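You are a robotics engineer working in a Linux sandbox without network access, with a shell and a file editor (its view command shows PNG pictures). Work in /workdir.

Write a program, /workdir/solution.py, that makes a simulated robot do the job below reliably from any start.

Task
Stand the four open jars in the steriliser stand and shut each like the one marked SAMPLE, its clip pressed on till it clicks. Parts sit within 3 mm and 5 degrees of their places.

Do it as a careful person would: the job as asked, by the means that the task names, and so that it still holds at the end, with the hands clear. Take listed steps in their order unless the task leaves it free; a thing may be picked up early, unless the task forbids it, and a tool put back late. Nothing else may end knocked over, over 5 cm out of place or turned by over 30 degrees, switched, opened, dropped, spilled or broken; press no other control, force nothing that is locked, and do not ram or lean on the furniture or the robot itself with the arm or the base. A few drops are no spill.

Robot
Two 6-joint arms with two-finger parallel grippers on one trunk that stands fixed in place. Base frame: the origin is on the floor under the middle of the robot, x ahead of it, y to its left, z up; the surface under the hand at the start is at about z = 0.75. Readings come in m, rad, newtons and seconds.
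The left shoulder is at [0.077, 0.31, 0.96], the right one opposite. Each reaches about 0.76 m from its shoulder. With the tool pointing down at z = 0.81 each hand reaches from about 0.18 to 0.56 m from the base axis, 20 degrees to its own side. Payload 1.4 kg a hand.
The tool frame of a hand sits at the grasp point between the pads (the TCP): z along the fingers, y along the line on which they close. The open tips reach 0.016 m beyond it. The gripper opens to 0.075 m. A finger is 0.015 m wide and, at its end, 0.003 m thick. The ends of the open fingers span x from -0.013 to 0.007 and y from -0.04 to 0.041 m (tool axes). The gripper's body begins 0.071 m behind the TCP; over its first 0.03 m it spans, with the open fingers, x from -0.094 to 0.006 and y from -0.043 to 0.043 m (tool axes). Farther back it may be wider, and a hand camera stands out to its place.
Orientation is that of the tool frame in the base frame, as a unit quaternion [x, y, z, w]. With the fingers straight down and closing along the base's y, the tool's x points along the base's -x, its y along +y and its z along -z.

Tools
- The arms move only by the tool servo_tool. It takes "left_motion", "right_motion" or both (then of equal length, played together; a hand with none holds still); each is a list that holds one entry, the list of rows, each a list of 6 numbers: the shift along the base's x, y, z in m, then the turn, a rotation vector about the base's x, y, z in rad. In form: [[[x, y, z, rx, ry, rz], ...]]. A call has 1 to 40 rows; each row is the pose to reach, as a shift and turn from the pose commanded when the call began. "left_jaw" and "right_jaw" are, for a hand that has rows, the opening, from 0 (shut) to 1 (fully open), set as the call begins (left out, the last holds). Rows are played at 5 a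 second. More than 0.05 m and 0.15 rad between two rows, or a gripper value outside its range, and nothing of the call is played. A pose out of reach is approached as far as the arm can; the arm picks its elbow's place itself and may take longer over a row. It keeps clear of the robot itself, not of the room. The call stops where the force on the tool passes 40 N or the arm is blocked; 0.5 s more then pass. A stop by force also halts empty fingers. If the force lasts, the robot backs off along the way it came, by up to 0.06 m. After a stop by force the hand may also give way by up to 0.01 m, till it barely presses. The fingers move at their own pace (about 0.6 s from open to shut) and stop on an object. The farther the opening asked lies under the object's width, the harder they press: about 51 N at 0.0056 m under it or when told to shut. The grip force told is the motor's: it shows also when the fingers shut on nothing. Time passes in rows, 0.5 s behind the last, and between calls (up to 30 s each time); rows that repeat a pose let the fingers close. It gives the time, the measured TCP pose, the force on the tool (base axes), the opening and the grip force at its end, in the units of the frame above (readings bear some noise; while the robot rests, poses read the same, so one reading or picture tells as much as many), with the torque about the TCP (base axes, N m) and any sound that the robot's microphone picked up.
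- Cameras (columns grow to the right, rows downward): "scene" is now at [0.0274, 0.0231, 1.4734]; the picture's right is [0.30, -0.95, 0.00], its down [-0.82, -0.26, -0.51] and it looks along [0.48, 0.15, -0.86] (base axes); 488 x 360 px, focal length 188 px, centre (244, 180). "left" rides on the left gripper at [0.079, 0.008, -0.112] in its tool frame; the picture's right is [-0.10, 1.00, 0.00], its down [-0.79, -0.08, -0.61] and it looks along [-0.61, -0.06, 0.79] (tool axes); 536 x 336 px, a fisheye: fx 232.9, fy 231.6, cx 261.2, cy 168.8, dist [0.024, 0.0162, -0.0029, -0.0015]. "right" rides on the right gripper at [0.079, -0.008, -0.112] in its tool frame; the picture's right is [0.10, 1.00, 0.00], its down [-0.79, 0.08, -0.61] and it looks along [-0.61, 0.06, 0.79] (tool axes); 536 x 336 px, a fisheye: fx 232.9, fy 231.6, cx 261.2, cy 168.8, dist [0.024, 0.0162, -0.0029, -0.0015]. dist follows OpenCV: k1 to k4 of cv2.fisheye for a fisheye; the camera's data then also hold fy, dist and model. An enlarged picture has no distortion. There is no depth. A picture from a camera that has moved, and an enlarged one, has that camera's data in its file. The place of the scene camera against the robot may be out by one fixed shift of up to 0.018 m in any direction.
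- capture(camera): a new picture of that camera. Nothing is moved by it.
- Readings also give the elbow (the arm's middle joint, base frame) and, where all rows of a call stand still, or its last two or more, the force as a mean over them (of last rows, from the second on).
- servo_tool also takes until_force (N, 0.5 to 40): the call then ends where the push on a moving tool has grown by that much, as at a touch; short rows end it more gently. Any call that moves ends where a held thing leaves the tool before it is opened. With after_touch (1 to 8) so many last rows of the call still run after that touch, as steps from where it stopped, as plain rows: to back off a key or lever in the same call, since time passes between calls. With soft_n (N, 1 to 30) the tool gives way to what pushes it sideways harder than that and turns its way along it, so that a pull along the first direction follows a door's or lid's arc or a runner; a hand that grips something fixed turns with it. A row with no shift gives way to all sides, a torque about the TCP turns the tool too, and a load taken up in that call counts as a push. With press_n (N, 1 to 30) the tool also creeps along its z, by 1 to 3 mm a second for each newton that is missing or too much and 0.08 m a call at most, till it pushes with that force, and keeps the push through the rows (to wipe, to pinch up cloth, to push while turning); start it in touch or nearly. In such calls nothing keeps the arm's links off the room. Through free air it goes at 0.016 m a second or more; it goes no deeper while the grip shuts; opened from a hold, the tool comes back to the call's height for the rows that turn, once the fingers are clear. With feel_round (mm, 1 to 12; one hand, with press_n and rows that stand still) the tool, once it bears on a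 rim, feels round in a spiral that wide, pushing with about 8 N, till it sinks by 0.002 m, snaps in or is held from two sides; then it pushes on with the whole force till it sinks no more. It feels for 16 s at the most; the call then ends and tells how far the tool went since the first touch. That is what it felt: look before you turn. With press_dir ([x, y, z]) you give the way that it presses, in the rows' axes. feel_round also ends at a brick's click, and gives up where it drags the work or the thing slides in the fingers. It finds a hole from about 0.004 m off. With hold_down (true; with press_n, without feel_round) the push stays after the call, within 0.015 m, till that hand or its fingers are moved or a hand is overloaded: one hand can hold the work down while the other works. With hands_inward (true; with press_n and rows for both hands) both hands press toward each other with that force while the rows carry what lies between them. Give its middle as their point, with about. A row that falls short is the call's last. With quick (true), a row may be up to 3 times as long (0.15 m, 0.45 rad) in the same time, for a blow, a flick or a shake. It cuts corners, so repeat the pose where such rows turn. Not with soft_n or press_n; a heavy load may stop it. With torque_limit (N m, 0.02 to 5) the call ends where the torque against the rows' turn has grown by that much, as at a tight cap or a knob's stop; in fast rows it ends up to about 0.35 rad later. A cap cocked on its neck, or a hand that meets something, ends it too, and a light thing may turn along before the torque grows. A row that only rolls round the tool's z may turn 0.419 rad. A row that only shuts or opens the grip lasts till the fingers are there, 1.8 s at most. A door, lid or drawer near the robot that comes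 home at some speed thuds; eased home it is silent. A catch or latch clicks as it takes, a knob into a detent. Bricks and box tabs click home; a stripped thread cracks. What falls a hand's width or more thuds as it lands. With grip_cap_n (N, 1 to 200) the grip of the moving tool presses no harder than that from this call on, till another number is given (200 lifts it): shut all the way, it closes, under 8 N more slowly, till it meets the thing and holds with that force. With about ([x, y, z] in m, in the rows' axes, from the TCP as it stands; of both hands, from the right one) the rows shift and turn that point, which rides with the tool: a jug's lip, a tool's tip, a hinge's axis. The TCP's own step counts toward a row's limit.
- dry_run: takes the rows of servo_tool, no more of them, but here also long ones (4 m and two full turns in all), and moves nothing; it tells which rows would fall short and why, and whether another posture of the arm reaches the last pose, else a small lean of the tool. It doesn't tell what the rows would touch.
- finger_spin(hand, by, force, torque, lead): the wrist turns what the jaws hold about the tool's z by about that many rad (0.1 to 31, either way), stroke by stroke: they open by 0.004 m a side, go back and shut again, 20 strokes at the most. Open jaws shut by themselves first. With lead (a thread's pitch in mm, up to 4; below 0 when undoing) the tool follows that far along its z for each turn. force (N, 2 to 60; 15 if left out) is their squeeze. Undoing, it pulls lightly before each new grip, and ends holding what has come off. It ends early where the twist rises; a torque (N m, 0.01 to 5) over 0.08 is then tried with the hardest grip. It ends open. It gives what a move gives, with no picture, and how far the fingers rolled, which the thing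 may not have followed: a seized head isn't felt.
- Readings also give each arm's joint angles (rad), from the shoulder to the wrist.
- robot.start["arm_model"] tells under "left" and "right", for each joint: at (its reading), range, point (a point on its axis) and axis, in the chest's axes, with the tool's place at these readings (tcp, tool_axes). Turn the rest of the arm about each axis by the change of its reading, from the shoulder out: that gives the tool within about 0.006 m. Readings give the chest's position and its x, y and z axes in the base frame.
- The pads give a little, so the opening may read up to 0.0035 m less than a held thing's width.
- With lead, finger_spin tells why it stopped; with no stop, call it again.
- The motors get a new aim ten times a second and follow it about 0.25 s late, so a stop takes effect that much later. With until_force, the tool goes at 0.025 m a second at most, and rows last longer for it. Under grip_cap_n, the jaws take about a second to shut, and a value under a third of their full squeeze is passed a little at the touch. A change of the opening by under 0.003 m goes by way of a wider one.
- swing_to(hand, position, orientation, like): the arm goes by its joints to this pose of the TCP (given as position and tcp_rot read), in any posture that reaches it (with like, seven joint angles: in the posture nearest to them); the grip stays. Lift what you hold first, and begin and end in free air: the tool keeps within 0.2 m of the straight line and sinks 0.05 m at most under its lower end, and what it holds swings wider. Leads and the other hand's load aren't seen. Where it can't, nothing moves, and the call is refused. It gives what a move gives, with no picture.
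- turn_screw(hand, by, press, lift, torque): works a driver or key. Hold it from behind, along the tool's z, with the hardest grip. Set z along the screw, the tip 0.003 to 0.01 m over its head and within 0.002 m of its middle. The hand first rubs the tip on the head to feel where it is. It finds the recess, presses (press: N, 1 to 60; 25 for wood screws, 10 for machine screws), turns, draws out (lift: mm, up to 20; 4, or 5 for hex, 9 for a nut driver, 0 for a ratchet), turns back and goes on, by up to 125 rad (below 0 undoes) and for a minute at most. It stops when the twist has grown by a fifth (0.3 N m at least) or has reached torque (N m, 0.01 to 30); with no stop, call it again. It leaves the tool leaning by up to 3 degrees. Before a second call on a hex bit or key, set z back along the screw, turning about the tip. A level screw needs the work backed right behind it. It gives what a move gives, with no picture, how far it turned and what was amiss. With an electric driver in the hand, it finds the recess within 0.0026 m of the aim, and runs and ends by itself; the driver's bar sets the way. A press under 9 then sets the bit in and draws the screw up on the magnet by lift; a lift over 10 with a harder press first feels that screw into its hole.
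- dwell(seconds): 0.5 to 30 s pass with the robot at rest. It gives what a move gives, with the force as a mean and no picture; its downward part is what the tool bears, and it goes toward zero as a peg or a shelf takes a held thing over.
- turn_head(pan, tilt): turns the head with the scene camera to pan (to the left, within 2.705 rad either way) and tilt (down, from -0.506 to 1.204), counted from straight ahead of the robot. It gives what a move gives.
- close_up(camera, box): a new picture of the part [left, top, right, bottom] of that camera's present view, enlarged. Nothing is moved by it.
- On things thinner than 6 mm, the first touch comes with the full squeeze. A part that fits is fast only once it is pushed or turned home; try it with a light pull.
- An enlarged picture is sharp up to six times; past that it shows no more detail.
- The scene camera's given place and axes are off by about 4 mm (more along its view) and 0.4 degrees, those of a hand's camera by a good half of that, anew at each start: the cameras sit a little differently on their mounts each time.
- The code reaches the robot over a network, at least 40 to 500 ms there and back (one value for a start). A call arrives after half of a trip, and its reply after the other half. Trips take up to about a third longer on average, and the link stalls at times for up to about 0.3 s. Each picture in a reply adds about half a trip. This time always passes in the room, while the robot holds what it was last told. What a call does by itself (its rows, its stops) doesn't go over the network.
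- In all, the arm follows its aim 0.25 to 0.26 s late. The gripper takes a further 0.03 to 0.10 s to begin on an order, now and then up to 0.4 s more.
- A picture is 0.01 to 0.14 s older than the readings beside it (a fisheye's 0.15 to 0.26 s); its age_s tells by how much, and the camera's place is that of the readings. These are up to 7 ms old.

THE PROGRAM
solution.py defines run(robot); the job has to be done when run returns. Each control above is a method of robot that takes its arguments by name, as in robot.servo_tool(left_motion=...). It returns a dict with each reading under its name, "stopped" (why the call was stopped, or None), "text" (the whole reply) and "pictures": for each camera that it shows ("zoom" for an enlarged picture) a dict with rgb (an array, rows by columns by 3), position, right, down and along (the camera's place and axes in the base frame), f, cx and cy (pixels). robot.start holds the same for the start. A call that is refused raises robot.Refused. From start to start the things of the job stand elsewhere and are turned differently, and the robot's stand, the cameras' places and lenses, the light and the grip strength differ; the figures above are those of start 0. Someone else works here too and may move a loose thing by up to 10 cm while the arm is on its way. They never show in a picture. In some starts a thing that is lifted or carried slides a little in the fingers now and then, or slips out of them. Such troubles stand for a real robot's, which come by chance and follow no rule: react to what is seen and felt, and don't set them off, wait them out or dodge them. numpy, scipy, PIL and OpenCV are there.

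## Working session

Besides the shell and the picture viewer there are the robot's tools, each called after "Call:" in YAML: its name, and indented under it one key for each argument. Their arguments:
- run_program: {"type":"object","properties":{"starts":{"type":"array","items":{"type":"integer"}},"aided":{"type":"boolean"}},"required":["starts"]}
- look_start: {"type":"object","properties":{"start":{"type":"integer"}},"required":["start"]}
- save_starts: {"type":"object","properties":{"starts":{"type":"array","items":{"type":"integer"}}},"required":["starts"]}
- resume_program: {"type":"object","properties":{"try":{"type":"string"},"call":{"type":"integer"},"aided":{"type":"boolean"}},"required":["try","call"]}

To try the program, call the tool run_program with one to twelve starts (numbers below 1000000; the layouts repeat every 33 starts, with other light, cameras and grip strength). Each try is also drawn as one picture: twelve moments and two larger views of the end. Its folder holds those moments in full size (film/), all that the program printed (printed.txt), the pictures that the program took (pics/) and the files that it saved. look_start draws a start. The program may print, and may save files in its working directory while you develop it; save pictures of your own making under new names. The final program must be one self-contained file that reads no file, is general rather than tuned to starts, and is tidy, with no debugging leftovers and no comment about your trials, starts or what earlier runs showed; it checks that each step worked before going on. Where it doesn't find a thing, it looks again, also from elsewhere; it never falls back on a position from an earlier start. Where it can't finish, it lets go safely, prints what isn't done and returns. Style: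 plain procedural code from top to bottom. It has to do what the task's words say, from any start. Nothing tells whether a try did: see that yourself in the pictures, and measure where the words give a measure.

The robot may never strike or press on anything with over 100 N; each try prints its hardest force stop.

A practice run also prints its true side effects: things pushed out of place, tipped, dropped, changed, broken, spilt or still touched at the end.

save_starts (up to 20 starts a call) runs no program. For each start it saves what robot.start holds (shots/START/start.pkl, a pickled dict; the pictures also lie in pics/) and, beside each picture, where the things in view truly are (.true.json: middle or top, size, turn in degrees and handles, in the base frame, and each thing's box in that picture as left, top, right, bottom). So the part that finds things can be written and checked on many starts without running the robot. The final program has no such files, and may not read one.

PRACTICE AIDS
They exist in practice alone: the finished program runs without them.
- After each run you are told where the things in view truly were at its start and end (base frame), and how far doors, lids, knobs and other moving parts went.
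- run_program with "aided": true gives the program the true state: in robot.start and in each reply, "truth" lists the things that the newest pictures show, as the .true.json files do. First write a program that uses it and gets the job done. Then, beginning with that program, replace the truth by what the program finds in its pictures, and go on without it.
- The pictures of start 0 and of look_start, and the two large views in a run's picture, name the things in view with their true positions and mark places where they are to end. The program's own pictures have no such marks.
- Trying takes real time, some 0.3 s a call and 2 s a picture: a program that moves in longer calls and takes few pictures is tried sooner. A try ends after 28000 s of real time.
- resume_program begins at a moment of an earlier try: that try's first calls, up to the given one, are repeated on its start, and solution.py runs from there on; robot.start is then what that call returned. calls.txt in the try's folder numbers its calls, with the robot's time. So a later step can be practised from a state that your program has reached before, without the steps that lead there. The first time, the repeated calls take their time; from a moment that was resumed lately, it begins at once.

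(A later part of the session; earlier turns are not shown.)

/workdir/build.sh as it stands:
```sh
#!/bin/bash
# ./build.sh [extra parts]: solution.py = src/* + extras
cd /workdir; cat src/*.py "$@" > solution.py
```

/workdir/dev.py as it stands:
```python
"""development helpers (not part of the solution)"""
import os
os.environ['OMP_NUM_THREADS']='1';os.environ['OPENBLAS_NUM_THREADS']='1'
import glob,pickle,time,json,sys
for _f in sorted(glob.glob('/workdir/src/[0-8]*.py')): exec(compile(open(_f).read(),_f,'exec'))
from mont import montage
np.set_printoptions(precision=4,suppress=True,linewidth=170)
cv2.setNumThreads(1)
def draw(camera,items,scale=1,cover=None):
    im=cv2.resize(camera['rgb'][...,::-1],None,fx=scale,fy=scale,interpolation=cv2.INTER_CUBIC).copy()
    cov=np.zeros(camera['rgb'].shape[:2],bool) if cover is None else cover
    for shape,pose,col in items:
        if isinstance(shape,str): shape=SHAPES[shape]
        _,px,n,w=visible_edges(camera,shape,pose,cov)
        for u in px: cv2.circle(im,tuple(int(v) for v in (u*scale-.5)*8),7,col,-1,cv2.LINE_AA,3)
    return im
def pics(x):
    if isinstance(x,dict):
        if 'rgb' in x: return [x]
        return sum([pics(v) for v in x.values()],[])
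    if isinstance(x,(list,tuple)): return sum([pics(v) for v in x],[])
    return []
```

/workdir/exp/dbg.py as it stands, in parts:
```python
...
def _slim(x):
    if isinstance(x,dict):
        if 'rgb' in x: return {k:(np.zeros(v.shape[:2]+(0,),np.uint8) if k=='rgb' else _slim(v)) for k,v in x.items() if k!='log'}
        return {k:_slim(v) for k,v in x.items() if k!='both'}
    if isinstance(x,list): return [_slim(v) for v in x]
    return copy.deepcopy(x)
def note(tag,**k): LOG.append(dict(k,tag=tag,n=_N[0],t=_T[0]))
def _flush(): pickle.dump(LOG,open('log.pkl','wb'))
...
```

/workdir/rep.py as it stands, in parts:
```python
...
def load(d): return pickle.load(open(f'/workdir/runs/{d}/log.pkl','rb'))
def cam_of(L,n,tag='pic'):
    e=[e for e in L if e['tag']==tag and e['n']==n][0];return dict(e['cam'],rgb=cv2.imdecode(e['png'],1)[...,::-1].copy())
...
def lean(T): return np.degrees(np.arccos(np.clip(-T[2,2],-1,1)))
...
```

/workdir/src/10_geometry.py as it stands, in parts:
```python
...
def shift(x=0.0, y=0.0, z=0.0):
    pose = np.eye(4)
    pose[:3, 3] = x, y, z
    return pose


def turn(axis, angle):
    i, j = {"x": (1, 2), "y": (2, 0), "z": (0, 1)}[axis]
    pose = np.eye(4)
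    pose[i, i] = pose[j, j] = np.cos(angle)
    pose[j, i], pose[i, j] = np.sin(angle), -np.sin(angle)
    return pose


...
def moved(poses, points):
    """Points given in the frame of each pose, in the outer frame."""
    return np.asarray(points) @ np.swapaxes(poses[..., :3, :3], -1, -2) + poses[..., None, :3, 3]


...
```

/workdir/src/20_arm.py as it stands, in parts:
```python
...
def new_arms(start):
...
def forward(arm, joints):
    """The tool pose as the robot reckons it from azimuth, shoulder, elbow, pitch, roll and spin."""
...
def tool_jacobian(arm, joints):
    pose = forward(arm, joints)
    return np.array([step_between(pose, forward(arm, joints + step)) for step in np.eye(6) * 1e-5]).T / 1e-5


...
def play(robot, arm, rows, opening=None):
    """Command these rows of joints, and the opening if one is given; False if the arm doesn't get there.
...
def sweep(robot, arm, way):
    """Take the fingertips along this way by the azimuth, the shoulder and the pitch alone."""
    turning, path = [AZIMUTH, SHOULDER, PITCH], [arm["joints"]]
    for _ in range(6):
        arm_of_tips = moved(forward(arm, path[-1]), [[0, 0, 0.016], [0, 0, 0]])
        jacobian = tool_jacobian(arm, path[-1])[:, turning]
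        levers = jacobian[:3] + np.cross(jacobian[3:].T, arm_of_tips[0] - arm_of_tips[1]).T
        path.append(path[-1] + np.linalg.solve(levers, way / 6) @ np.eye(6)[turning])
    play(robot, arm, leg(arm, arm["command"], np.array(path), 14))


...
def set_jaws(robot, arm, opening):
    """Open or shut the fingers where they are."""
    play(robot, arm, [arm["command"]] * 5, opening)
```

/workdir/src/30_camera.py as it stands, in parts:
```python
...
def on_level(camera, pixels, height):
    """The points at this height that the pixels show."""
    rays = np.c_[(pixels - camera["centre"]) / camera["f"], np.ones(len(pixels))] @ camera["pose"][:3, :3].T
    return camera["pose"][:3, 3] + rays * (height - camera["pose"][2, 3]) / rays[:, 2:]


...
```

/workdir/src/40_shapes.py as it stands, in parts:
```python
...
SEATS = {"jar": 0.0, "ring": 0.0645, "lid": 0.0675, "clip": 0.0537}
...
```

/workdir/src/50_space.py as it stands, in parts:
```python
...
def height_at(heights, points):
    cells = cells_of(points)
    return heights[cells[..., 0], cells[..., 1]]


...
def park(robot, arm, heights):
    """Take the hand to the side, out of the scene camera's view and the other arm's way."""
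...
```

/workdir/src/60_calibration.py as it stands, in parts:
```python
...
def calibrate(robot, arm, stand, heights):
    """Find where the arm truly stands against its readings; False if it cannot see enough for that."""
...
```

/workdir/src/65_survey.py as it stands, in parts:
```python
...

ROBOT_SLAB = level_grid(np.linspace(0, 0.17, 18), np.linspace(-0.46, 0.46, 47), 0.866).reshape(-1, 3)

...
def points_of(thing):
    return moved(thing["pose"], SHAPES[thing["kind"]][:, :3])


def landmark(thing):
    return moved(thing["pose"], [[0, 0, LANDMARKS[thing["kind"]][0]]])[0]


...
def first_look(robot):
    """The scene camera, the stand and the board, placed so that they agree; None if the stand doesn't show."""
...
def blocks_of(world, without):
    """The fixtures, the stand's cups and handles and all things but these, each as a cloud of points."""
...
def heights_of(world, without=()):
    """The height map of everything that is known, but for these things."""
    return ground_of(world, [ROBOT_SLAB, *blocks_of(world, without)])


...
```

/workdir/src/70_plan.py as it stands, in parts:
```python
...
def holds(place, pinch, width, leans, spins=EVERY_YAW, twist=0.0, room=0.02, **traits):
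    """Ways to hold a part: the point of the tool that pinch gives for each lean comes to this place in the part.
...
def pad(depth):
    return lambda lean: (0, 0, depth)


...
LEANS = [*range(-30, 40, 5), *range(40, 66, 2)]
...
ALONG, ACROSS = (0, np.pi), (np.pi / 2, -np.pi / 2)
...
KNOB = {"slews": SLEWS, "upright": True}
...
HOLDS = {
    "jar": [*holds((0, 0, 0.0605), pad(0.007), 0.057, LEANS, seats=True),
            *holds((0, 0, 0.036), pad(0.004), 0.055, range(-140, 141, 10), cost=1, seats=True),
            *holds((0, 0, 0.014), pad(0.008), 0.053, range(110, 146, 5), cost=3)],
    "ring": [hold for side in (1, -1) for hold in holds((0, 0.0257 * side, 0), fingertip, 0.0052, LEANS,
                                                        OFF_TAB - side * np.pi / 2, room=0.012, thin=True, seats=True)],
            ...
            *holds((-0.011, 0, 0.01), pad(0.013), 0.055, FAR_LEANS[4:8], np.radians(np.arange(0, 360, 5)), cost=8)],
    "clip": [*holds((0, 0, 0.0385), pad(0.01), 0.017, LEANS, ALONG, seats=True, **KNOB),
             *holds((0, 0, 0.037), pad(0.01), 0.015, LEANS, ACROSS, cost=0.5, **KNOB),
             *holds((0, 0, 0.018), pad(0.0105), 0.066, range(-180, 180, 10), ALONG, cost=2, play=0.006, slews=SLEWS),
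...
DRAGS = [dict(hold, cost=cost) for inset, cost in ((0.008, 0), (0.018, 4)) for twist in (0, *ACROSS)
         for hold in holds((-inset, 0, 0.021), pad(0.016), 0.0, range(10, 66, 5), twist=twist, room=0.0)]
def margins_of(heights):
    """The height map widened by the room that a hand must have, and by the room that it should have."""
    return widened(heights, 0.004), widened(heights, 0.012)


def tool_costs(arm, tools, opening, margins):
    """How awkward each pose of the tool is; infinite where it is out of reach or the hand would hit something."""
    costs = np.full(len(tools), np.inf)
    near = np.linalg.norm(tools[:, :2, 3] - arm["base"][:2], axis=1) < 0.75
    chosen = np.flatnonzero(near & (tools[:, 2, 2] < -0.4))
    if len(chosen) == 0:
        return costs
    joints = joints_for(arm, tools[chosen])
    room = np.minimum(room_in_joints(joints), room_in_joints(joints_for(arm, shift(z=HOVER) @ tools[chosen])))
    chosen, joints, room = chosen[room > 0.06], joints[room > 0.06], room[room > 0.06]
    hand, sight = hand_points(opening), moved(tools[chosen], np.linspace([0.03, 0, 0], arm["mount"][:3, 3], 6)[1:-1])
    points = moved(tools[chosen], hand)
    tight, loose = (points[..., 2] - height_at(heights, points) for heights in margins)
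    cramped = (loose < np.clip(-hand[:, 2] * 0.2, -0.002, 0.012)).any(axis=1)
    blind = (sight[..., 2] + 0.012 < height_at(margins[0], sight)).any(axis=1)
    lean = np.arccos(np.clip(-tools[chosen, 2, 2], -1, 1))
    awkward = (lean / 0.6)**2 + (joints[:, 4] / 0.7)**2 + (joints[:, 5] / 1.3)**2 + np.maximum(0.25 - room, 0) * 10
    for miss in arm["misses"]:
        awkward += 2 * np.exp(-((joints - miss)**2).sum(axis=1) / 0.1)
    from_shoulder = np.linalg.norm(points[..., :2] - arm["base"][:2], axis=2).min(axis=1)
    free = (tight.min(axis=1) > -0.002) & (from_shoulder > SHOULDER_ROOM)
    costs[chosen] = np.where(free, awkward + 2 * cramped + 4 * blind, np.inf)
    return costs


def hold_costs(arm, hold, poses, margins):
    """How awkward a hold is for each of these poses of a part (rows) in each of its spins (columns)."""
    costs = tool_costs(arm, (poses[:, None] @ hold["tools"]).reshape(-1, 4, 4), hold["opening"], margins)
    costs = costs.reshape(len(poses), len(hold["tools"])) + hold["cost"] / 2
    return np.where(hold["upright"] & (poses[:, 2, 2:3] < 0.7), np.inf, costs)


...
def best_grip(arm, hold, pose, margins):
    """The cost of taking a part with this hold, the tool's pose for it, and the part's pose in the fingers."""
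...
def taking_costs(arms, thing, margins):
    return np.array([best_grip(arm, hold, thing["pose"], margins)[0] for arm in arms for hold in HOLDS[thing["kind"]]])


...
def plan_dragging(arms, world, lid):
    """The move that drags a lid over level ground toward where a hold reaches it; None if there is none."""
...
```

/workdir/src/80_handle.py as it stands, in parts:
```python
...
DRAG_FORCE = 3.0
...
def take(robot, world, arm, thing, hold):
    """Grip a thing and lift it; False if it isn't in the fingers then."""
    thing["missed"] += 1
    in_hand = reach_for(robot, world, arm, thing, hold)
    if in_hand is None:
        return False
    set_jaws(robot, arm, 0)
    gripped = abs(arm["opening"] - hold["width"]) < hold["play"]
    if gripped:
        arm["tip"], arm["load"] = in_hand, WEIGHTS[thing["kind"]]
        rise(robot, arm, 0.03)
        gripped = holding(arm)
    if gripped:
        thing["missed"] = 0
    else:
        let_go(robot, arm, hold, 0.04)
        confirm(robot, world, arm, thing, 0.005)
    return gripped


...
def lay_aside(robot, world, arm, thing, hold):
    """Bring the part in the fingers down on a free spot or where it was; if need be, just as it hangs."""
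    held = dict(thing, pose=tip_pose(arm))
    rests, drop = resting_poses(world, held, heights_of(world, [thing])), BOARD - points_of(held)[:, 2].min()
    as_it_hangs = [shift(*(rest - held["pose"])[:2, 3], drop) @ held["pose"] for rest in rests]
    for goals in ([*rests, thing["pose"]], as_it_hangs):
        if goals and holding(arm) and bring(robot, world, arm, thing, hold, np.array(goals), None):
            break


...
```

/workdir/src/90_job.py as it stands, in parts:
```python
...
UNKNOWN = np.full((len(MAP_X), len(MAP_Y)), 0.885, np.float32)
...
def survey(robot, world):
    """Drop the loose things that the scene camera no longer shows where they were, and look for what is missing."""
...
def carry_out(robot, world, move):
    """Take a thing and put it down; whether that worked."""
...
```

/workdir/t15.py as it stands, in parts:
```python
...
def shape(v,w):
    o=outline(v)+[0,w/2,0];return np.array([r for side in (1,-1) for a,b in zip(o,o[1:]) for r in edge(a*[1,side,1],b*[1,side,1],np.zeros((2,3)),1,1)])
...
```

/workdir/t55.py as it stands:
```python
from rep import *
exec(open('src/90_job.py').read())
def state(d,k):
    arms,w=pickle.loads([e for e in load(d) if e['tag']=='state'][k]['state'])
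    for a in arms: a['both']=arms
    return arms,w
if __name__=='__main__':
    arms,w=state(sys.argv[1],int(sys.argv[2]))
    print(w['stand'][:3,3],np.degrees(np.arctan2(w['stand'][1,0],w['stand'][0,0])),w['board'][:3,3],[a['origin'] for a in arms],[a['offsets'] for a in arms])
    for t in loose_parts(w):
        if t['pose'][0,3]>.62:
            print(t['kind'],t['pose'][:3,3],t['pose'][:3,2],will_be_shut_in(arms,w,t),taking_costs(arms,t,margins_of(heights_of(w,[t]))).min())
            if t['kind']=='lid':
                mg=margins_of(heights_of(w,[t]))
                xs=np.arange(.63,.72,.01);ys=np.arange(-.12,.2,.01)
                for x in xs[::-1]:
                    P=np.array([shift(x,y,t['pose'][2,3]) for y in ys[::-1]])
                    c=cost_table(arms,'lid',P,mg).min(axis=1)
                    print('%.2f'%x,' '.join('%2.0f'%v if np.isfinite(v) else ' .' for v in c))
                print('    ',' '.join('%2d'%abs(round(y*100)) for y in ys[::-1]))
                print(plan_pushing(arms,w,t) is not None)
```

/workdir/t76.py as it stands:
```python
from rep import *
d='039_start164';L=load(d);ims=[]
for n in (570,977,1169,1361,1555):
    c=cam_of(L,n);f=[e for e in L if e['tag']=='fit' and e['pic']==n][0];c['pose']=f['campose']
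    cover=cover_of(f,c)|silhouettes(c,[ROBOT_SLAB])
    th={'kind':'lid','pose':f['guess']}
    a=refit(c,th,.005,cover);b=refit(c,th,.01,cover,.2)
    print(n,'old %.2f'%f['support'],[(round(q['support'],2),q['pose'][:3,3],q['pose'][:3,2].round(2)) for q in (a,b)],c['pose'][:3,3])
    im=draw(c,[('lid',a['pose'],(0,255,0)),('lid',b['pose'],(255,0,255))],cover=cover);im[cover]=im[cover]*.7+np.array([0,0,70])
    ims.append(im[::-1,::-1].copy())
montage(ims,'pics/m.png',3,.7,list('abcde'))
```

View /workdir/pics/m.png

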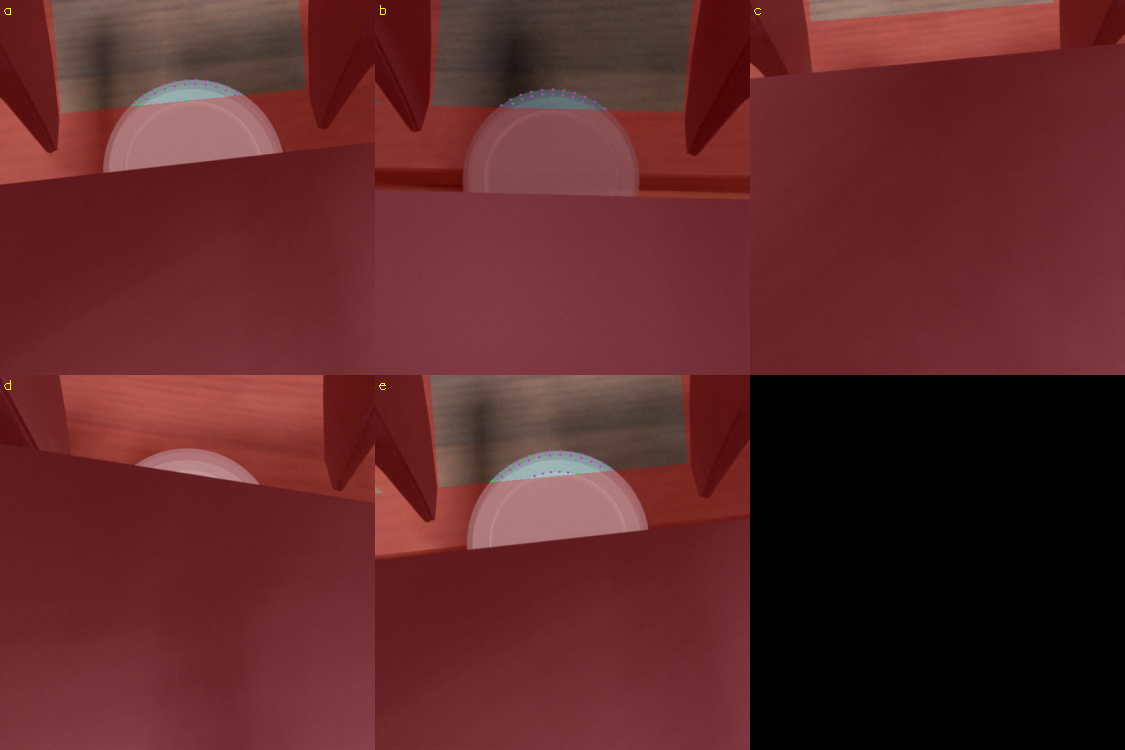

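```bash
cd /workdir; cat > t77.py <<'E'
from rep import *
d='039_start164';L=load(d)
for n,(u,v) in {570:(187,164),977:(187,195),1169:(187,60),1361:(187,99),1555:(187,164)}.items():
    c=cam_of(L,n);f=[e for e in L if e['tag']=='fit' and e['pic']==n][0];c['pose']=f['campose']
    H,W=c['rgb'].shape[:2];px=np.array([[W-u/.7,H-v/.7]])
    print(n,[on_level(c,px,z)[0].round(4) for z in (.85,.86,.866)])
E
python3 t77.py; python3 rep.py b 039_start164 x
```

```text
570 [array([ 0.1687, -0.1509,  0.85  ]), array([ 0.1632, -0.1503,  0.86  ]), array([ 0.1598, -0.1498,  0.866 ])]
977 [array([ 0.1639, -0.164 ,  0.85  ]), array([ 0.1594, -0.1643,  0.86  ]), array([ 0.1567, -0.1645,  0.866 ])]
1169 [array([ 0.1764, -0.1565,  0.85  ]), array([ 0.1657, -0.1554,  0.86  ]), array([ 0.1594, -0.1547,  0.866 ])]
1361 [array([ 0.1726, -0.1564,  0.85  ]), array([ 0.1644, -0.1567,  0.86  ]), array([ 0.1594, -0.1568,  0.866 ])]
1555 [array([ 0.1684, -0.1544,  0.85  ]), array([ 0.1631, -0.1537,  0.86  ]), array([ 0.1599, -0.1533,  0.866 ])]
039_start164 t3895 [4, 4, 3, 4] loose ['clip'] | 0 Ll0~|1 Jl5 0.6|2 Jl0 1.3|3 Jl25 1.8|4 Jl30 SQ 0.7|5 Rl5 SQ 0.5|6 Rl0 0.5|7 Rl5 0.5|8 Rl0 1.1|9 Ll10 0.9|10 Ll5 1.6|11 Lr20 1.1|12 Ll25 NOTAKE SEARCH|13 Cr35 1.1|14 Cr35~|15 Cl5 2.3|16 Cr42 NOTAKE|17 Cl25~|18 Cl0 1.5|19 Lr25~ NOTAKE SEARCH|20 Ll15 NOTAKE SEARCH|21 Ll20 NOTAKE SEARCH|22 Ll25 NOTAKE SEARCH|23 Lr25~|24 Ll5 0.7 moves 25
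```

```bash
cd /workdir; python3 - <<'E'
p='src/65_survey.py';s=open(p).read()
s=s.replace("np.linspace(0, 0.17, 18), np.linspace(-0.46","np.linspace(-0.01, 0.16, 18), np.linspace(-0.46")
s=s.replace("[ROBOT_SLAB, *blocks_of(world, without)]","[ROBOT_SLAB + [0.01, 0, 0], *blocks_of(world, without)]")
open(p,'w').write(s)
E
python3 t76.py; cat > t78.py <<'E'
from t55 import *
arms,w=state('039_start164',12)
t=min([t for t in w['things'] if t['kind']=='lid'],key=lambda t:t['pose'][0,3]);print(t['pose'][:3,3])
mg=margins_of(heights_of(w,[t]))
for arm in arms:
  for h in HOLDS['lid']:
    c=hold_costs(arm,h,t['pose'][None],mg)[0]
    for k in np.flatnonzero(np.isfinite(c)):
        tool=t['pose']@h['tools'][k];cam=shift(z=.035)@tool@arm['mount']
        p=cam[:3,3];x=p[0]+(.16-p[0])*(p[2]-.765)/(p[2]-.866) if p[0]<.16 else 0
        sight=moved(tool,np.linspace([0.03, 0, 0], arm["mount"][:3, 3], 6)[1:-1])
        print(arm['name'],round(lean(h['tools'][0])),round(lean(tool)),k,'%.1f'%c[k],p.round(3),'hidden to x=%.3f'%x,(sight[...,2]+.012<height_at(mg[0],sight)).sum())
E
python3 t78.py
```

```text
570 old 0.31 [(np.float64(0.65), array([ 0.2121, -0.1584,  0.7675]), array([-0.41,  0.03,  0.91])), (np.float64(0.68), array([ 0.2116, -0.1583,  0.7682]), array([-0.43,  0.03,  0.9 ]))] [ 0.1249 -0.1456  0.9287]
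977 old 0.35 [(np.float64(0.6), array([ 0.2107, -0.1572,  0.7605]), array([-0.41, -0.01,  0.91])), (np.float64(0.6), array([ 0.2106, -0.1572,  0.7608]), array([-0.42, -0.02,  0.91]))] [ 0.1268 -0.1667  0.9326]
1169 old 0.07 [(0.0, array([ 0.2127, -0.1604,  0.7599]), array([-0.39,  0.01,  0.92])), (0.0, array([ 0.2127, -0.1604,  0.7599]), array([-0.39,  0.01,  0.92]))] [ 0.1063 -0.1491  0.9161]
1361 old 0.16 [(0.0, array([ 0.2128, -0.1602,  0.7598]), array([-0.39,  0.01,  0.92])), (0.0, array([ 0.2128, -0.1602,  0.7598]), array([-0.39,  0.01,  0.92]))] [ 0.1133 -0.1582  0.922 ]
1555 old 0.28 [(np.float64(0.67), array([ 0.2117, -0.1584,  0.7672]), array([-0.42,  0.03,  0.91])), (np.float64(0.71), array([ 0.2112, -0.1584,  0.7679]), array([-0.42,  0.03,  0.91]))] [ 0.1255 -0.1491  0.9307]
[ 0.2135 -0.1566  0.7617]
left 30 6 12 6.2 [ 0.141 -0.151  0.937] hidden to x=0.188 2
left 30 9 13 5.2 [ 0.14  -0.154  0.937] hidden to x=0.189 2
left 30 15 14 7.7 [ 0.139 -0.157  0.936] hidden to x=0.190 2
left 25 1 12 5.1 [ 0.129 -0.151  0.931] hidden to x=0.208 3
left 25 6 13 5.2 [ 0.129 -0.157  0.93 ] hidden to x=0.209 3
left 20 4 12 6.9 [ 0.119 -0.151  0.923] hidden to x=0.233 3
left 20 7 13 7.2 [ 0.119 -0.16   0.923] hidden to x=0.234 3
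left 15 10 11 8.3 [ 0.112 -0.139  0.916] hidden to x=0.258 3
left 15 9 12 7.0 [ 0.109 -0.151  0.915] hidden to x=0.266 3
left 15 10 13 7.4 [ 0.109 -0.164  0.915] hidden to x=0.266 3
left 62 39 1 7.3 [ 0.348 -0.124  0.85 ] hidden to x=0.000 0
left 64 41 1 7.8 [ 0.349 -0.124  0.845] hidden to x=0.000 0
left 46 22 1 10.1 [ 0.344 -0.149  0.896] hidden to x=0.000 0
left 48 24 1 10.6 [ 0.347 -0.149  0.892] hidden to x=0.000 0
left 50 27 2 9.9 [ 0.348 -0.134  0.887] hidden to x=0.000 0
right 30 15 10 6.8 [ 0.141 -0.159  0.939] hidden to x=0.186 1
right 30 9 11 4.4 [ 0.142 -0.161  0.939] hidden to x=0.185 2
right 30 6 12 4.2 [ 0.143 -0.163  0.94 ] hidden to x=0.183 2
right 30 9 13 4.2 [ 0.145 -0.164  0.94 ] hidden to x=0.180 2
right 30 15 14 6.3 [ 0.147 -0.165  0.941] hidden to x=0.178 1
right 25 6 11 4.4 [ 0.131 -0.158  0.933] hidden to x=0.204 3
right 25 1 12 4.2 [ 0.132 -0.163  0.933] hidden to x=0.202 3
right 25 6 13 4.2 [ 0.134 -0.168  0.934] hidden to x=0.199 3
right 20 7 11 6.4 [ 0.121 -0.154  0.926] hidden to x=0.226 3
right 20 4 12 6.3 [ 0.121 -0.163  0.926] hidden to x=0.225 3
right 20 7 13 6.2 [ 0.124 -0.171  0.927] hidden to x=0.220 3
right 15 10 11 6.5 [ 0.111 -0.151  0.918] hidden to x=0.256 3
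right 15 9 12 6.4 [ 0.111 -0.163  0.918] hidden to x=0.256 3
right 15 10 13 6.3 [ 0.114 -0.174  0.919] hidden to x=0.248 3
```

```bash
cd /workdir; python3 - <<'E'
p='src/70_plan.py';s=open(p).read()
s=s.replace("blind = (sight[..., 2] + 0.012 < height_at(margins[0], sight)).any(axis=1)","blind = np.sqrt((sight[..., 2] + 0.012 < height_at(margins[0], sight)).sum(axis=1))")
open(p,'w').write(s)
E
cat > t79.py <<'E'
from rep import *
R=[]
for d in sorted(sum([glob.glob('runs/%s*'%p) for p in sys.argv[1:]],[])):
    d=os.path.basename(d)
    try: L=load(d)
    except: continue
    cur=None
    for e in L:
        if e['tag']=='move':
            cur=dict(d=d,lean=round(lean(e['hold'])),no=0,ok=None,re=0) if e['kind']=='clip' and e['final'] else None
            if cur: R.append(cur)
        elif cur and e['tag']=='out' and e['f']=='press_home' and not e['r']: cur['no']+=1
        elif cur and e['tag']=='out' and e['f']=='lower' and not e['r']: cur['re']+=1
        elif cur and e['tag']=='put': cur['ok']=e['ok']
R=[r for r in R if r['ok'] is not None]
for a,b in ((0,10),(11,20),(21,30),(31,40),(41,48),(49,70)):
    q=[r for r in R if a<=r['lean']<=b]
    print(a,b,len(q),'noclick',sum(r['no']>0 for r in q),'re',sum(r['re']>0 for r in q),'fail',[(r['d'],r['lean']) for r in q if not r['ok']])
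E
python3 t79.py 033 037 039; python3 rep.py b 039_start165 x;python3 rep.py b 039_start167 x; python3 rep.py b 039_start160 x
```

```text
0 10 45 noclick 1 re 4 fail [('039_start162', 10)]
11 20 32 noclick 0 re 3 fail []
21 30 24 noclick 0 re 2 fail []
31 40 19 noclick 0 re 1 fail []
41 48 13 noclick 0 re 0 fail [('039_start167', 46)]
49 70 2 noclick 1 re 1 fail [('039_start160', 54)]
039_start165 t1942 [4, 4, 4, 4] loose [] | 0 Cl130~|1 Jl15 0.3|2 Jl10 0.4|3 Jl0 0.2|4 Jl30 1.0|5 Rl10 1.0|6 Rl5 re 0.4|7 Rl0 1.5|8 Rl15 1.6|9 Ll15 1.7|10 Ll35 1.1|11 Lr30 1.7|12 Ll46 1.7|13 Cl20 1.3|14 Cl10 1.0|15 Cr44~ NOTAKE|16 Cr54~|17 Cl5 1.2|18 Cr50~[803 stopped in row 1 (right hand): the force on the tool passed its limit  ] NOPUT|19 Cr60~ NOPUT|20 Cr60~ ANCH|21 Cl0 1.7 moves 22
039_start167 t2127 [4, 4, 4, 4] loose [] | 0 Jl10 re 0.3|1 Jl5 1.3|2 Jl30 0.5|3 Jl120~|4 Jl56 1.2|5 Rl5 1.3|6 Rl5 0.7|7 Rl0 SQ 0.7|8 Rl15 0.8|9 Ll10 1.7|10 Ll5 1.1|11 Ll20 1.0|12 Lr42 1.0|13 Cl10 re 1.1|14 Cl5 2.0|15 Cr46 NOPUT|16 Cr25 1.6|17 Cr60~ NOPUT|18 Cr60~ NOPUT|19 Cr60~ NOPUT|20 Cl40~|21 Cl0 0.7 moves 22
039_start160 t3090 [4, 4, 3, 4] loose ['clip'] | 0 Jl10 0.3|1 Jl5 0.9|2 Jl0 0.6|3 Jl120~|4 Jr40 0.5|5 Rl10 re 0.6|6 Rl5 0.4|7 Rl0 0.9|8 Rl5 0.9|9 Lr25 1.3|10 Ll10 0.9|11 Lr30 1.2|12 Lr0~|13 Ll0 1.2|14 Cr25 0.4|15 Cr40 0.1|16 Cr30~|17 Cl5 1.1|18 Cr54 NOCLICK re re re re NOPUT|19 Cr60~ NOTAKE SEARCH|20 Cr50~ NOTAKE|21 Cr60~ NOTAKE|22 Cl50~ NOTAKE|23 Cr60~ NOTAKE SEARCH|24 Cl30~ NOTAKE SEARCH|25 Cl30~ NOTAKE SEARCH SEARCH|26 Cl50~ NOTAKE moves 27
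```

```bash
cd /workdir; python3 rep.py 039_start165 18 20 | cut -c1-230; python3 rep.py 039_start167 15 15 | cut -c1-230; python3 rep.py 039_start167 17 19 | cut -c1-200 | head -60
```

```text
#18 n779 t1544 clip right 50° [ 300. -173.  774.]->[303. 305. 762.] rest cost 12.1 cpu 11
  fit784 refit clip 0.73 (-5.3 2.7 0.4|4.1 0.4 0.5)
  fit790 refit clip 0.78 (1.2 0.9 -5.9|1.7 0.7 0.1)
  fit796 refit clip 0.78 (-0.6 0.1 -0.0|1.1 0.1 -0.0)
  creep (-0.8 0.4 -49.5) (2.3 -0.4 -8.8) (0.3 -0.0 -4.3) (0.3 0.2 -4.5) (0.2 0.1 -4.9) (0.2 0.2 -4.8) (0.2 -0.0 -4.8) rot [-0.8  0.9  0. ]
  !! 803 stopped in row 1 (right hand): the force on the tool passed its limit at 40 N (the readings are from after the stop); the commanded pose is now the measured one []
  took True 66.6
  fit810 held_part clip 0.04 (-0.3 -0.3 0.3|0.2 0.2 0.1)
  creep (-0.5 -1.3 -32.8) (0.1 0.9 -8.1) (-0.7 0.2 -0.0) rot [0.1 0.5 0. ]
  creep (-0.7 0.2 -4.0) (-0.4 -0.8 -1.9) (-0.7 -0.9 -1.7) rot [-0.1  0.6 -0. ]
   lower True
  fit818 refit clip 0.06 (2.5 -0.2 0.8|-0.1 -2.1 1.1)
  put False (303.3 305.0 762.0) (-104.8 102.5 -56.7)

#19 n828 t1650 clip right 59° [ 299. -170.  770.]->[303. 275. 762.] rest cost 14.5 cpu 11
  fit833 refit clip 0.80 (-3.5 -1.2 -4.7|-5.2 0.6 0.6)
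  fit839 refit clip 0.72 (0.0 -0.5 -1.3|-3.8 0.0 0.0)
  creep (2.6 0.3 -33.1) (-0.5 0.3 -9.2) (2.2 -0.3 -1.0) (0.5 0.2 -1.1) rot [-0.6  0.8 -1.1]
  took True 62.4
  fit850 held_part clip 0.67 (-1.8 -2.5 -0.2|-5.5 3.9 -0.1)
  fit856 held_part clip 0.67 (0.1 -0.3 0.5|-1.1 2.3 0.6)
  creep (-0.8 0.1 -32.9) (0.5 0.4 -9.8) (-2.0 -1.1 -3.1) (-2.0 -0.7 -3.0) (-1.6 -0.2 -2.9) rot [ 0.8 -1.6  0.3]
  creep (-1.6 -0.2 -6.9) (-1.0 -0.6 -7.2) (-1.0 -0.4 -6.9) rot [ 1.1 -2.1  0.1]
   lower True
  fit866 refit clip 0.60 (2.9 -0.1 5.9|-0.1 1.1 0.9)
  put False (300.8 -193.3 775.9) (-108.7 -300.1 -42.8)

#20 n876 t1755 clip right 59° [ 301. -193.  776.]->[334. 335. 762.] rest cost 14.6 cpu 11
  fit881 refit clip 0.70 (0.1 0.7 -8.1|3.1 -5.3 0.5)
  fit887 refit clip 0.62 (0.8 0.5 -2.4|3.2 -4.9 0.0)
  fit893 refit clip 0.63 (-1.7 -1.1 3.4|-6.2 9.1 -0.1)
  fit899 refit clip 0.64 (1.2 0.7 -1.4|3.3 -5.2 0.1)
  creep (0.8 0.9 -34.4) (-1.6 -0.2 -9.6) (0.2 -0.8 0.1) rot [ 2.7 -5.1  0.4]
  took True 62.4
  fit909 held_part clip 0.80 (-0.1 -0.2 0.4|-0.6 0.1 -0.2)
  creep (1.4 0.2 -28.8) (0.3 1.9 -5.5) (-1.4 -2.2 -4.9) (-0.9 -2.8 -5.0) (-0.9 -3.2 -4.9) rot [-0.5  1.5  1.6]
  creep (-0.9 -3.2 -8.9) (-1.7 -3.5 -9.0) (-2.0 -6.0 -8.4) rot [-1.6  2.1  2. ]
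   lower True
   anchor None
  fit920 refit clip 0.42 (-0.3 -1.2 4.1|-6.1 -1.1 4.0)
  put True (337.4 340.0 770.3) (-71.5 137.2 -48.4)

#15 n691 t1427 clip right 46° [628.  -9. 750.]->[413. 110. 819.] SEAT cost 4.9 cpu 1
  fit696 refit clip 0.64 (0.3 -0.0 -2.1|-2.0 1.0 -0.7)
  creep (1.7 2.1 -36.0) (0.2 1.6 -8.1) (0.7 -0.8 -1.2) rot [-0.5  1.7  1.2]
  took True 16.6
  holes 706 (0.6 0.6 2.6|0.1 -0.0 -0.2)
  fit706 held_part clip 0.68 (-0.8 -0.5 0.3|-0.7 0.9 0.4)
  fit712 held_part clip 0.75 (-0.1 -0.2 -0.4|-0.2 0.2 -0.5)
  creep (-0.1 0.2 -32.4) (-1.6 -1.2 -10.0) (0.0 0.2 -1.1) rot [ 0.1 -0.3  0.1]
  creep (0.0 0.2 -5.1) (0.1 0.1 -4.9) (-0.0 0.6 -4.6) rot [ 0.4 -0.5  0. ]
   lower True
  fit720 refit clip 0.79 (0.8 -3.2 0.8|-0.8 0.5 0.4)
  put False (298.6 -208.9 770.8) (-113.5 -319.5 -47.9)

#17 n770 t1590 clip right 59° [ 299. -209.  771.]->[312. 339. 762.] rest cost 14.0 cpu 11
  fit775 refit clip 0.73 (0.8 2.4 -3.1|7.2 -1.8 0.3)
  fit781 refit clip 0.63 (-0.4 0.6 -2.1|6.2 -0.8 0.1)
  fit787 refit clip 0.60 (0.7 0.9 -2.4|5.1 -0.9 -0.1)
  creep (1.5 -0.3 -36.9) (0.2 -0.4 -9.9) (-0.4 -1.0 -0.5) rot [ 3.9 -1.5  0.4]
  took True 62.2
  fit797 held_part clip 0.62 (-2.4 -4.7 -0.3|-11.0 5.8 -0.2)
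  fit803 held_part clip 0.69 (0.2 0.0 0.1|-0.5 1.1 -0.1)
  creep (0.3 -0.5 -32.3) (-0.7 -0.4 -10.5) (0.9 0.8 -3.9) (1.0 0.4 -3.7) (0.3 0.5 -3.2) rot [ 0.2 -1.  -0.4]
  creep (0.3 0.5 -7.2) (0.8 0.4 -7.5) (0.2 0.4 -7.0) rot [ 0.1 -1.  -0.5]
   lower True
  fit813 refit clip 0.51 (0.6 -0.2 1.8|-0.3 0.8 0.7)
  put False (301.0 -210.8 776.9) (-111.1 -321.4 -41.8)

#18 n823 t1712 clip right 59° [ 301. -211.  777.]->[311. 279. 762.] rest cost 15.2 cpu 11
  fit828 refit clip 0.70 (-0.2 1.1 -8.7|1.7 -6.7 0.6)
  fit834 refit clip 0.61 (-0.5 -0.4 1.9|-2.0 6.6 0.0)
  fit840 refit clip 0.69 (1.5 0.4 -2.5|2.2 -6.7 0.0)
  creep (1.0 -0.2 -36.0) (-1.0 -0.1 -9.7) (-3.7 -1.2 -0.3) (-3.6 -1.5 -0.3) (-3.7 -1.3 -0.2) rot [ 1.9 -5.4 -0.8]
  fit851 refit clip 0.62 (0.7 -0.0 -2.4|1.9 -5.1 0.1)
  creep (-0.6 -0.2 -34.6) (-1.3 -0.4 -9.9) (0.7 0.6 -0.4) rot [ 1.7 -5.6 -0.8]
  took True 62.2
  fit861 held_part clip 0.63 (-1.5 -2.8 0.4|-5.0 3.0 -0.1)
  fit867 held_part clip 0.69 (-1.7 0.0 0.5|0.3 4.7 0.3)
  fit872 held_part clip 0.66 (0.1 -0.0 -0.1|0.1 0.4 0.1)
  creep (1.4 0.5 -31.7) (-0.1 1.0 -8.2) (-0.3 -0.9 -1.9) rot [-0.2  0.2 -0.2]
  creep (-0.3 -0.9 -5.9) (-0.2 -0.7 -5.4) (-0.1 -0.5 -5.2) rot [ 0.1  0.1 -0.3]
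   lower True
  fit880 refit clip 0.63 (0.1 -0.0 4.7|0.1 1.1 0.1)
  put False (271.7 -111.0 774.7) (-140.7 -221.7 -44.0)

#19 n890 t1857 clip right 59° [ 272. -111.  775.]->[309.   9. 762.] rest cost 14.8 cpu 9
  fit895 refit clip 0.70 (-0.6 0.2 -5.6|-0.2 -5.3 0.4)
  fit901 refit clip 0.63 (0.9 0.1 -2.7|0.3 -5.5 0.1)
  creep (-1.1 -0.9 -36.4) (-0.5 -0.1 -9.6) (-0.9 -0.5 -0.9) rot [ 1.7 -3.5 -2.8]
  took True 62.5
  fit911 held_part clip 0.59 (-2.0 -1.7 -0.2|-3.6 4.7 1.5)
  fit917 held_part clip 0.70 (0.0 -0.1 0.6|-0.7 0.0 0.1)
  creep (0.2 -0.0 -33.6) (0.5 -0.7 -8.5) (-1.1 -0.5 -1.3) rot [ 0.2  0.1 -0.3]
  creep (-1.1 -0.5 -5.3) (-1.1 -0.6 -5.1) (-1.4 0.1 -4.7) rot [ 0.3  0.  -0.3]
   lower True
  fit925 refit clip 0.65 (2.4 2.4 -5.8|10.3 -3.0 0.2)
  put False (300.0 -233.3 764.2) (-112.1 -343.9 -54.5)
```

```bash
cd /workdir; python3 - <<'E'
p='src/80_handle.py';s=open(p).read()
s=s.replace('''    set_jaws(robot, arm, 0)
    gripped = abs(arm["opening"] - hold["width"]) < hold["play"]
''','''    gripped = set_jaws(robot, arm, 0) and abs(arm["opening"] - hold["width"]) < hold["play"]
''')
s=s.replace('''    """Bring the part in the fingers down on a free spot or where it was; if need be, just as it hangs."""''','''    """Bring the part in the fingers down on a free spot, best upright, or where it was; if need be, as it hangs."""''')
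s=s.replace('''    for goals in ([*rests, thing["pose"]], as_it_hangs):''','''    for goals in ([rest for rest in rests if rest[2, 2] > 0.7], [*rests, thing["pose"]], as_it_hangs):''')
open(p,'w').write(s)
p='src/20_arm.py';s=open(p).read()
s=s.replace('''    """Open or shut the fingers where they are."""
    play(robot''','''    """Open or shut the fingers where they are; False if they are stopped."""
    return play(robot''')
s=s.replace('''        arm_of_tips = moved(forward(arm, path[-1]), [[0, 0, 0.016], [0, 0, 0]])
        jacobian = tool_jacobian(arm, path[-1])[:, turning]
        levers = jacobian[:3] + np.cross(jacobian[3:].T, arm_of_tips[0] - arm_of_tips[1]).T
''','''        jacobian = tool_jacobian(arm, path[-1])[:, turning]
        levers = jacobian[:3] + np.cross(jacobian[3:].T, forward(arm, path[-1])[:3, 2] * 0.016).T
''')
open(p,'w').write(s)
E
ls runs/039_start165; head -c 1500 runs/039_start165/printed.txt; cat t75.py; python3 rep.py 039_start160 18 18 | cut -c1-200 | head -30
```

```text
calls.txt
film
film.png
log.pkl
pics
printed.txt
solution.py
from t55 import *
import time
for d,k in [('039_start168',14),('039_start166',1),('039_start166',9)]+[tuple(a.split(':')) for a in sys.argv[1:]]:
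    arms,w=state(d,int(k))
    for t in w['things']:
        if t['kind']=='lid' and not np.isfinite(taking_costs(arms,t,margins_of(heights_of(w,[t]))).min()):
            t0=time.time();m=plan_dragging(arms,w,t)
            print(d,k,t['pose'][:3,3].round(3),m and (m['arm']['name'],round(m['cost'],1),round(lean(m['hold']['tools'][0])),m['hold']['cost'],(m['goal']-t['pose'])[:3,3].round(3)),round(time.time()-t0,1))

#18 n787 t1539 clip right 54° [601. 123. 750.]->[365. 163. 819.] SEAT cost 7.0 cpu 12
  fit792 refit clip 0.70 (-0.6 -0.8 -1.6|-0.6 -0.5 -2.1)
  creep (-0.8 -1.0 -36.3) (0.8 -0.4 -7.2) (0.3 0.5 -0.9) rot [ 0.7 -0.6 -0.3]
  took True 16.7
  holes 802 None
  fit802 held_part clip 0.82 (0.5 1.5 -0.4|-4.0 2.3 0.7)
  fit802 stack_foot None 0.42 (-0.2 -1.2 3.3|0.0 0.0 0.0)
  holes 808 None
  fit808 held_part clip 0.82 (-0.1 -0.0 -0.2|-1.1 0.8 0.2)
  fit808 stack_foot None 0.44 (0.6 0.2 3.1|0.0 0.0 0.0)
  creep (-0.4 -1.1 -15.7) (0.7 0.6 -0.1) (-0.1 -0.2 -1.1) rot [0.1 0.4 0.4]
  creep (-0.1 -0.2 -29.6) (0.9 -0.1 -8.3) (0.2 -0.1 -0.2) rot [ 1.6 -0.5  0.5]
  creep (0.2 -0.1 -4.2) (0.5 -0.6 -0.9) rot [ 1.7 -0.6  0.4]
   lower True
  play 814 press_home 4 (361.6 160.6 818.9) [  8.  59.  41.  81. -21.  15.] w16.7 -4
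  play 818 press_home 5 (360.9 161.7 818.0) [  6.  75.  50. 142. -18.  15.] w16.7 -6
   press_home False
  fit823 stack_foot None 0.71 (0.0 1.0 3.3|0.0 0.0 0.0)
   clip_offset [-0.     -0.001   0.0544]
  !! 824 None ['heard: snap']
  holes 830 None
  fit830 held_part clip 0.83 (-1.0 -1.0 -0.4|-0.0 0.7 -0.2)
  fit830 stack_foot None 0.27 (-2.9 0.3 3.0|0.0 0.0 0.0)
  creep (8.8 13.3 4.9) rot [ 0.8 -3.2  0.5]
   lower False
  holes 837 None
  fit837 held_part clip 0.82 (0.0 -0.1 0.0|-0.1 -0.1 -0.3)
  fit837 stack_foot None 0.28 (-1.7 0.2 4.2|0.0 0.0 0.0)
  creep (7.6 12.5 4.4) rot [ 0.9 -2.3  0.6]
```

```bash
cd /workdir; cat > t79.py <<'E'
from rep import *
R=[]
for d in sorted(sum([glob.glob('runs/%s*'%p) for p in sys.argv[1:]],[])):
    d=os.path.basename(d)
    try: L=load(d)
    except: continue
    cur=None
    for e in L:
        if e['tag']=='move':
            cur=dict(d=d,kind=e['kind'],lean=round(lean(e['goal']@e['hold'])),no=0,ok=None,re=0,off=0) if e['final'] else None
            if cur: R.append(cur)
        elif cur and e['tag']=='out' and e['f']=='press_home' and not e['r']: cur['no']+=1
        elif cur and e['tag']=='out' and e['f']=='lower' and not e['r']: cur['re']+=1
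        elif cur and e['tag']=='put': cur['ok']=e['ok']
R=[r for r in R if r['ok'] is not None]
for kind in SEATS:
  for a,b in ((0,20),(21,40),(41,48),(49,54),(55,90)):
    q=[r for r in R if a<=r['lean']<=b and r['kind']==kind]
    if q: print(kind,a,b,len(q),'noclick',sum(r['no']>0 for r in q),'re',sum(r['re']>0 for r in q),'fail',[(r['d'][:3]+r['d'][9:],r['lean']) for r in q if not r['ok']])
E
python3 t79.py 033 037 039
```

```text
jar 0 20 101 noclick 0 re 10 fail []
jar 21 40 30 noclick 0 re 3 fail [('037158', 25)]
jar 41 48 8 noclick 0 re 0 fail []
jar 49 54 2 noclick 0 re 1 fail []
jar 55 90 3 noclick 0 re 0 fail []
ring 0 20 127 noclick 0 re 12 fail [('037148', 15), ('037148', 10), ('037151', 10), ('037155', 10), ('039161', 20), ('039169', 0)]
ring 21 40 19 noclick 0 re 1 fail [('037141', 25), ('039170', 25)]
lid 0 20 82 noclick 0 re 7 fail []
lid 21 40 50 noclick 0 re 5 fail [('039168', 25)]
lid 41 48 4 noclick 0 re 0 fail []
clip 0 20 77 noclick 1 re 7 fail [('039162', 10)]
clip 21 40 43 noclick 0 re 3 fail []
clip 41 48 13 noclick 0 re 0 fail [('039167', 46)]
clip 49 54 1 noclick 1 re 1 fail [('039160', 54)]
clip 55 90 1 noclick 0 re 0 fail []
```

```bash
cd /workdir; python3 - <<'E'
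p='src/70_plan.py';s=open(p).read()
s=s.replace('''    "clip": [*holds((0, 0, 0.0385), pad(0.01), 0.017, LEANS, ALONG, seats=True, **KNOB),
''','''    "clip": [*holds((0, 0, 0.0385), pad(0.01), 0.017, LEANS[:19], ALONG, seats=True, **KNOB),
             *holds((0, 0, 0.0385), pad(0.01), 0.017, LEANS[19:], ALONG, **KNOB),
''')
open(p,'w').write(s)
E
cat > exp/drag.py <<'E'


def main(robot):
    global DRAG_FORCE
    arms=new_arms(robot.start)
    for a in arms: park(robot,a,UNKNOWN)
    world=first_look(robot)
    for arm in arms: calibrate(robot,arm,world['stand'],UNKNOWN);park(robot,arm,UNKNOWN)
    rng=np.random.default_rng(int(arm['offsets'][0]*1e6)%1000)
    for k in range(5):
        survey(robot,world);note('state',state=pickle.dumps(_slim([arms,world])))
        lids=[t for t in world['things'] if t['kind']=='lid' and t['pose'][2,2]>.97];m=None
        for t in lids:
            if not np.isfinite(taking_costs(arms,t,margins_of(heights_of(world,[t]))).min()): m=m or plan_dragging(arms,world,t)
        real=bool(m);DRAG_FORCE=3. if real else rng.choice([2.,3.,5.])
        for _ in range(60):
            if m: break
            t=lids[rng.integers(len(lids))];H=heights_of(world,[t]);mg=margins_of(H);way=turn('z',rng.uniform(0,6.28))[:3,0]*.03
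            if max(height_at(H,points_of(t)+way*f).max() for f in(.3,.6,1,1.3))>landmark(t)[2] or height_at(H,points_of(t)+way).min()<t['pose'][2,3]-.004: continue
            arm=arms[rng.integers(2)];h=DRAGS[rng.integers(len(DRAGS))];c,tool,_=best_grip(arm,h,t['pose'],mg)
            if c<6 and np.isfinite(tool_costs(arm,(shift(*way)@tool)[None],0.,mg)[0]): m=dict(thing=t,arm=arm,hold=h,goal=shift(*way)@t['pose'],stack=None,cost=c)
        if not m: break
        p0=m['thing']['pose'].copy()
        note('move',kind='lid',arm=m['arm']['name'],pose=p0,goal=m['goal'],final=False,cost=m['cost'],hold=m['hold']['tools'][0],cpu=DRAG_FORCE)
        ok=carry_out(robot,world,m);_flush()
        print(real,DRAG_FORCE,ok,(p0[:3,3]*1e3).round(),((m['goal']-p0)[:2,3]*1e3).round(),((m['thing']['pose']-p0)[:3,3]*1e3).round())
E
./build.sh exp/dbg.py exp/drag.py; python3 t75.py
```

```text
039_start168 14 [ 0.575 -0.217  0.75 ] ('right', np.float64(5.0), 20, 0, array([ 0.014, -0.014,  0.   ])) 1.8
039_start168 14 [ 0.577 -0.158  0.75 ] ('right', np.float64(4.8), 20, 0, array([-0.008,  0.029,  0.   ])) 2.3
039_start166 1 [ 0.688 -0.026  0.751] ('right', np.float64(20.3), 45, 0, array([-0.015, -0.026,  0.   ])) 2.6
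039_start166 9 [0.696 0.044 0.753] ('left', np.float64(23.2), 55, 0, array([-0.02 ,  0.035,  0.   ])) 2.8
```

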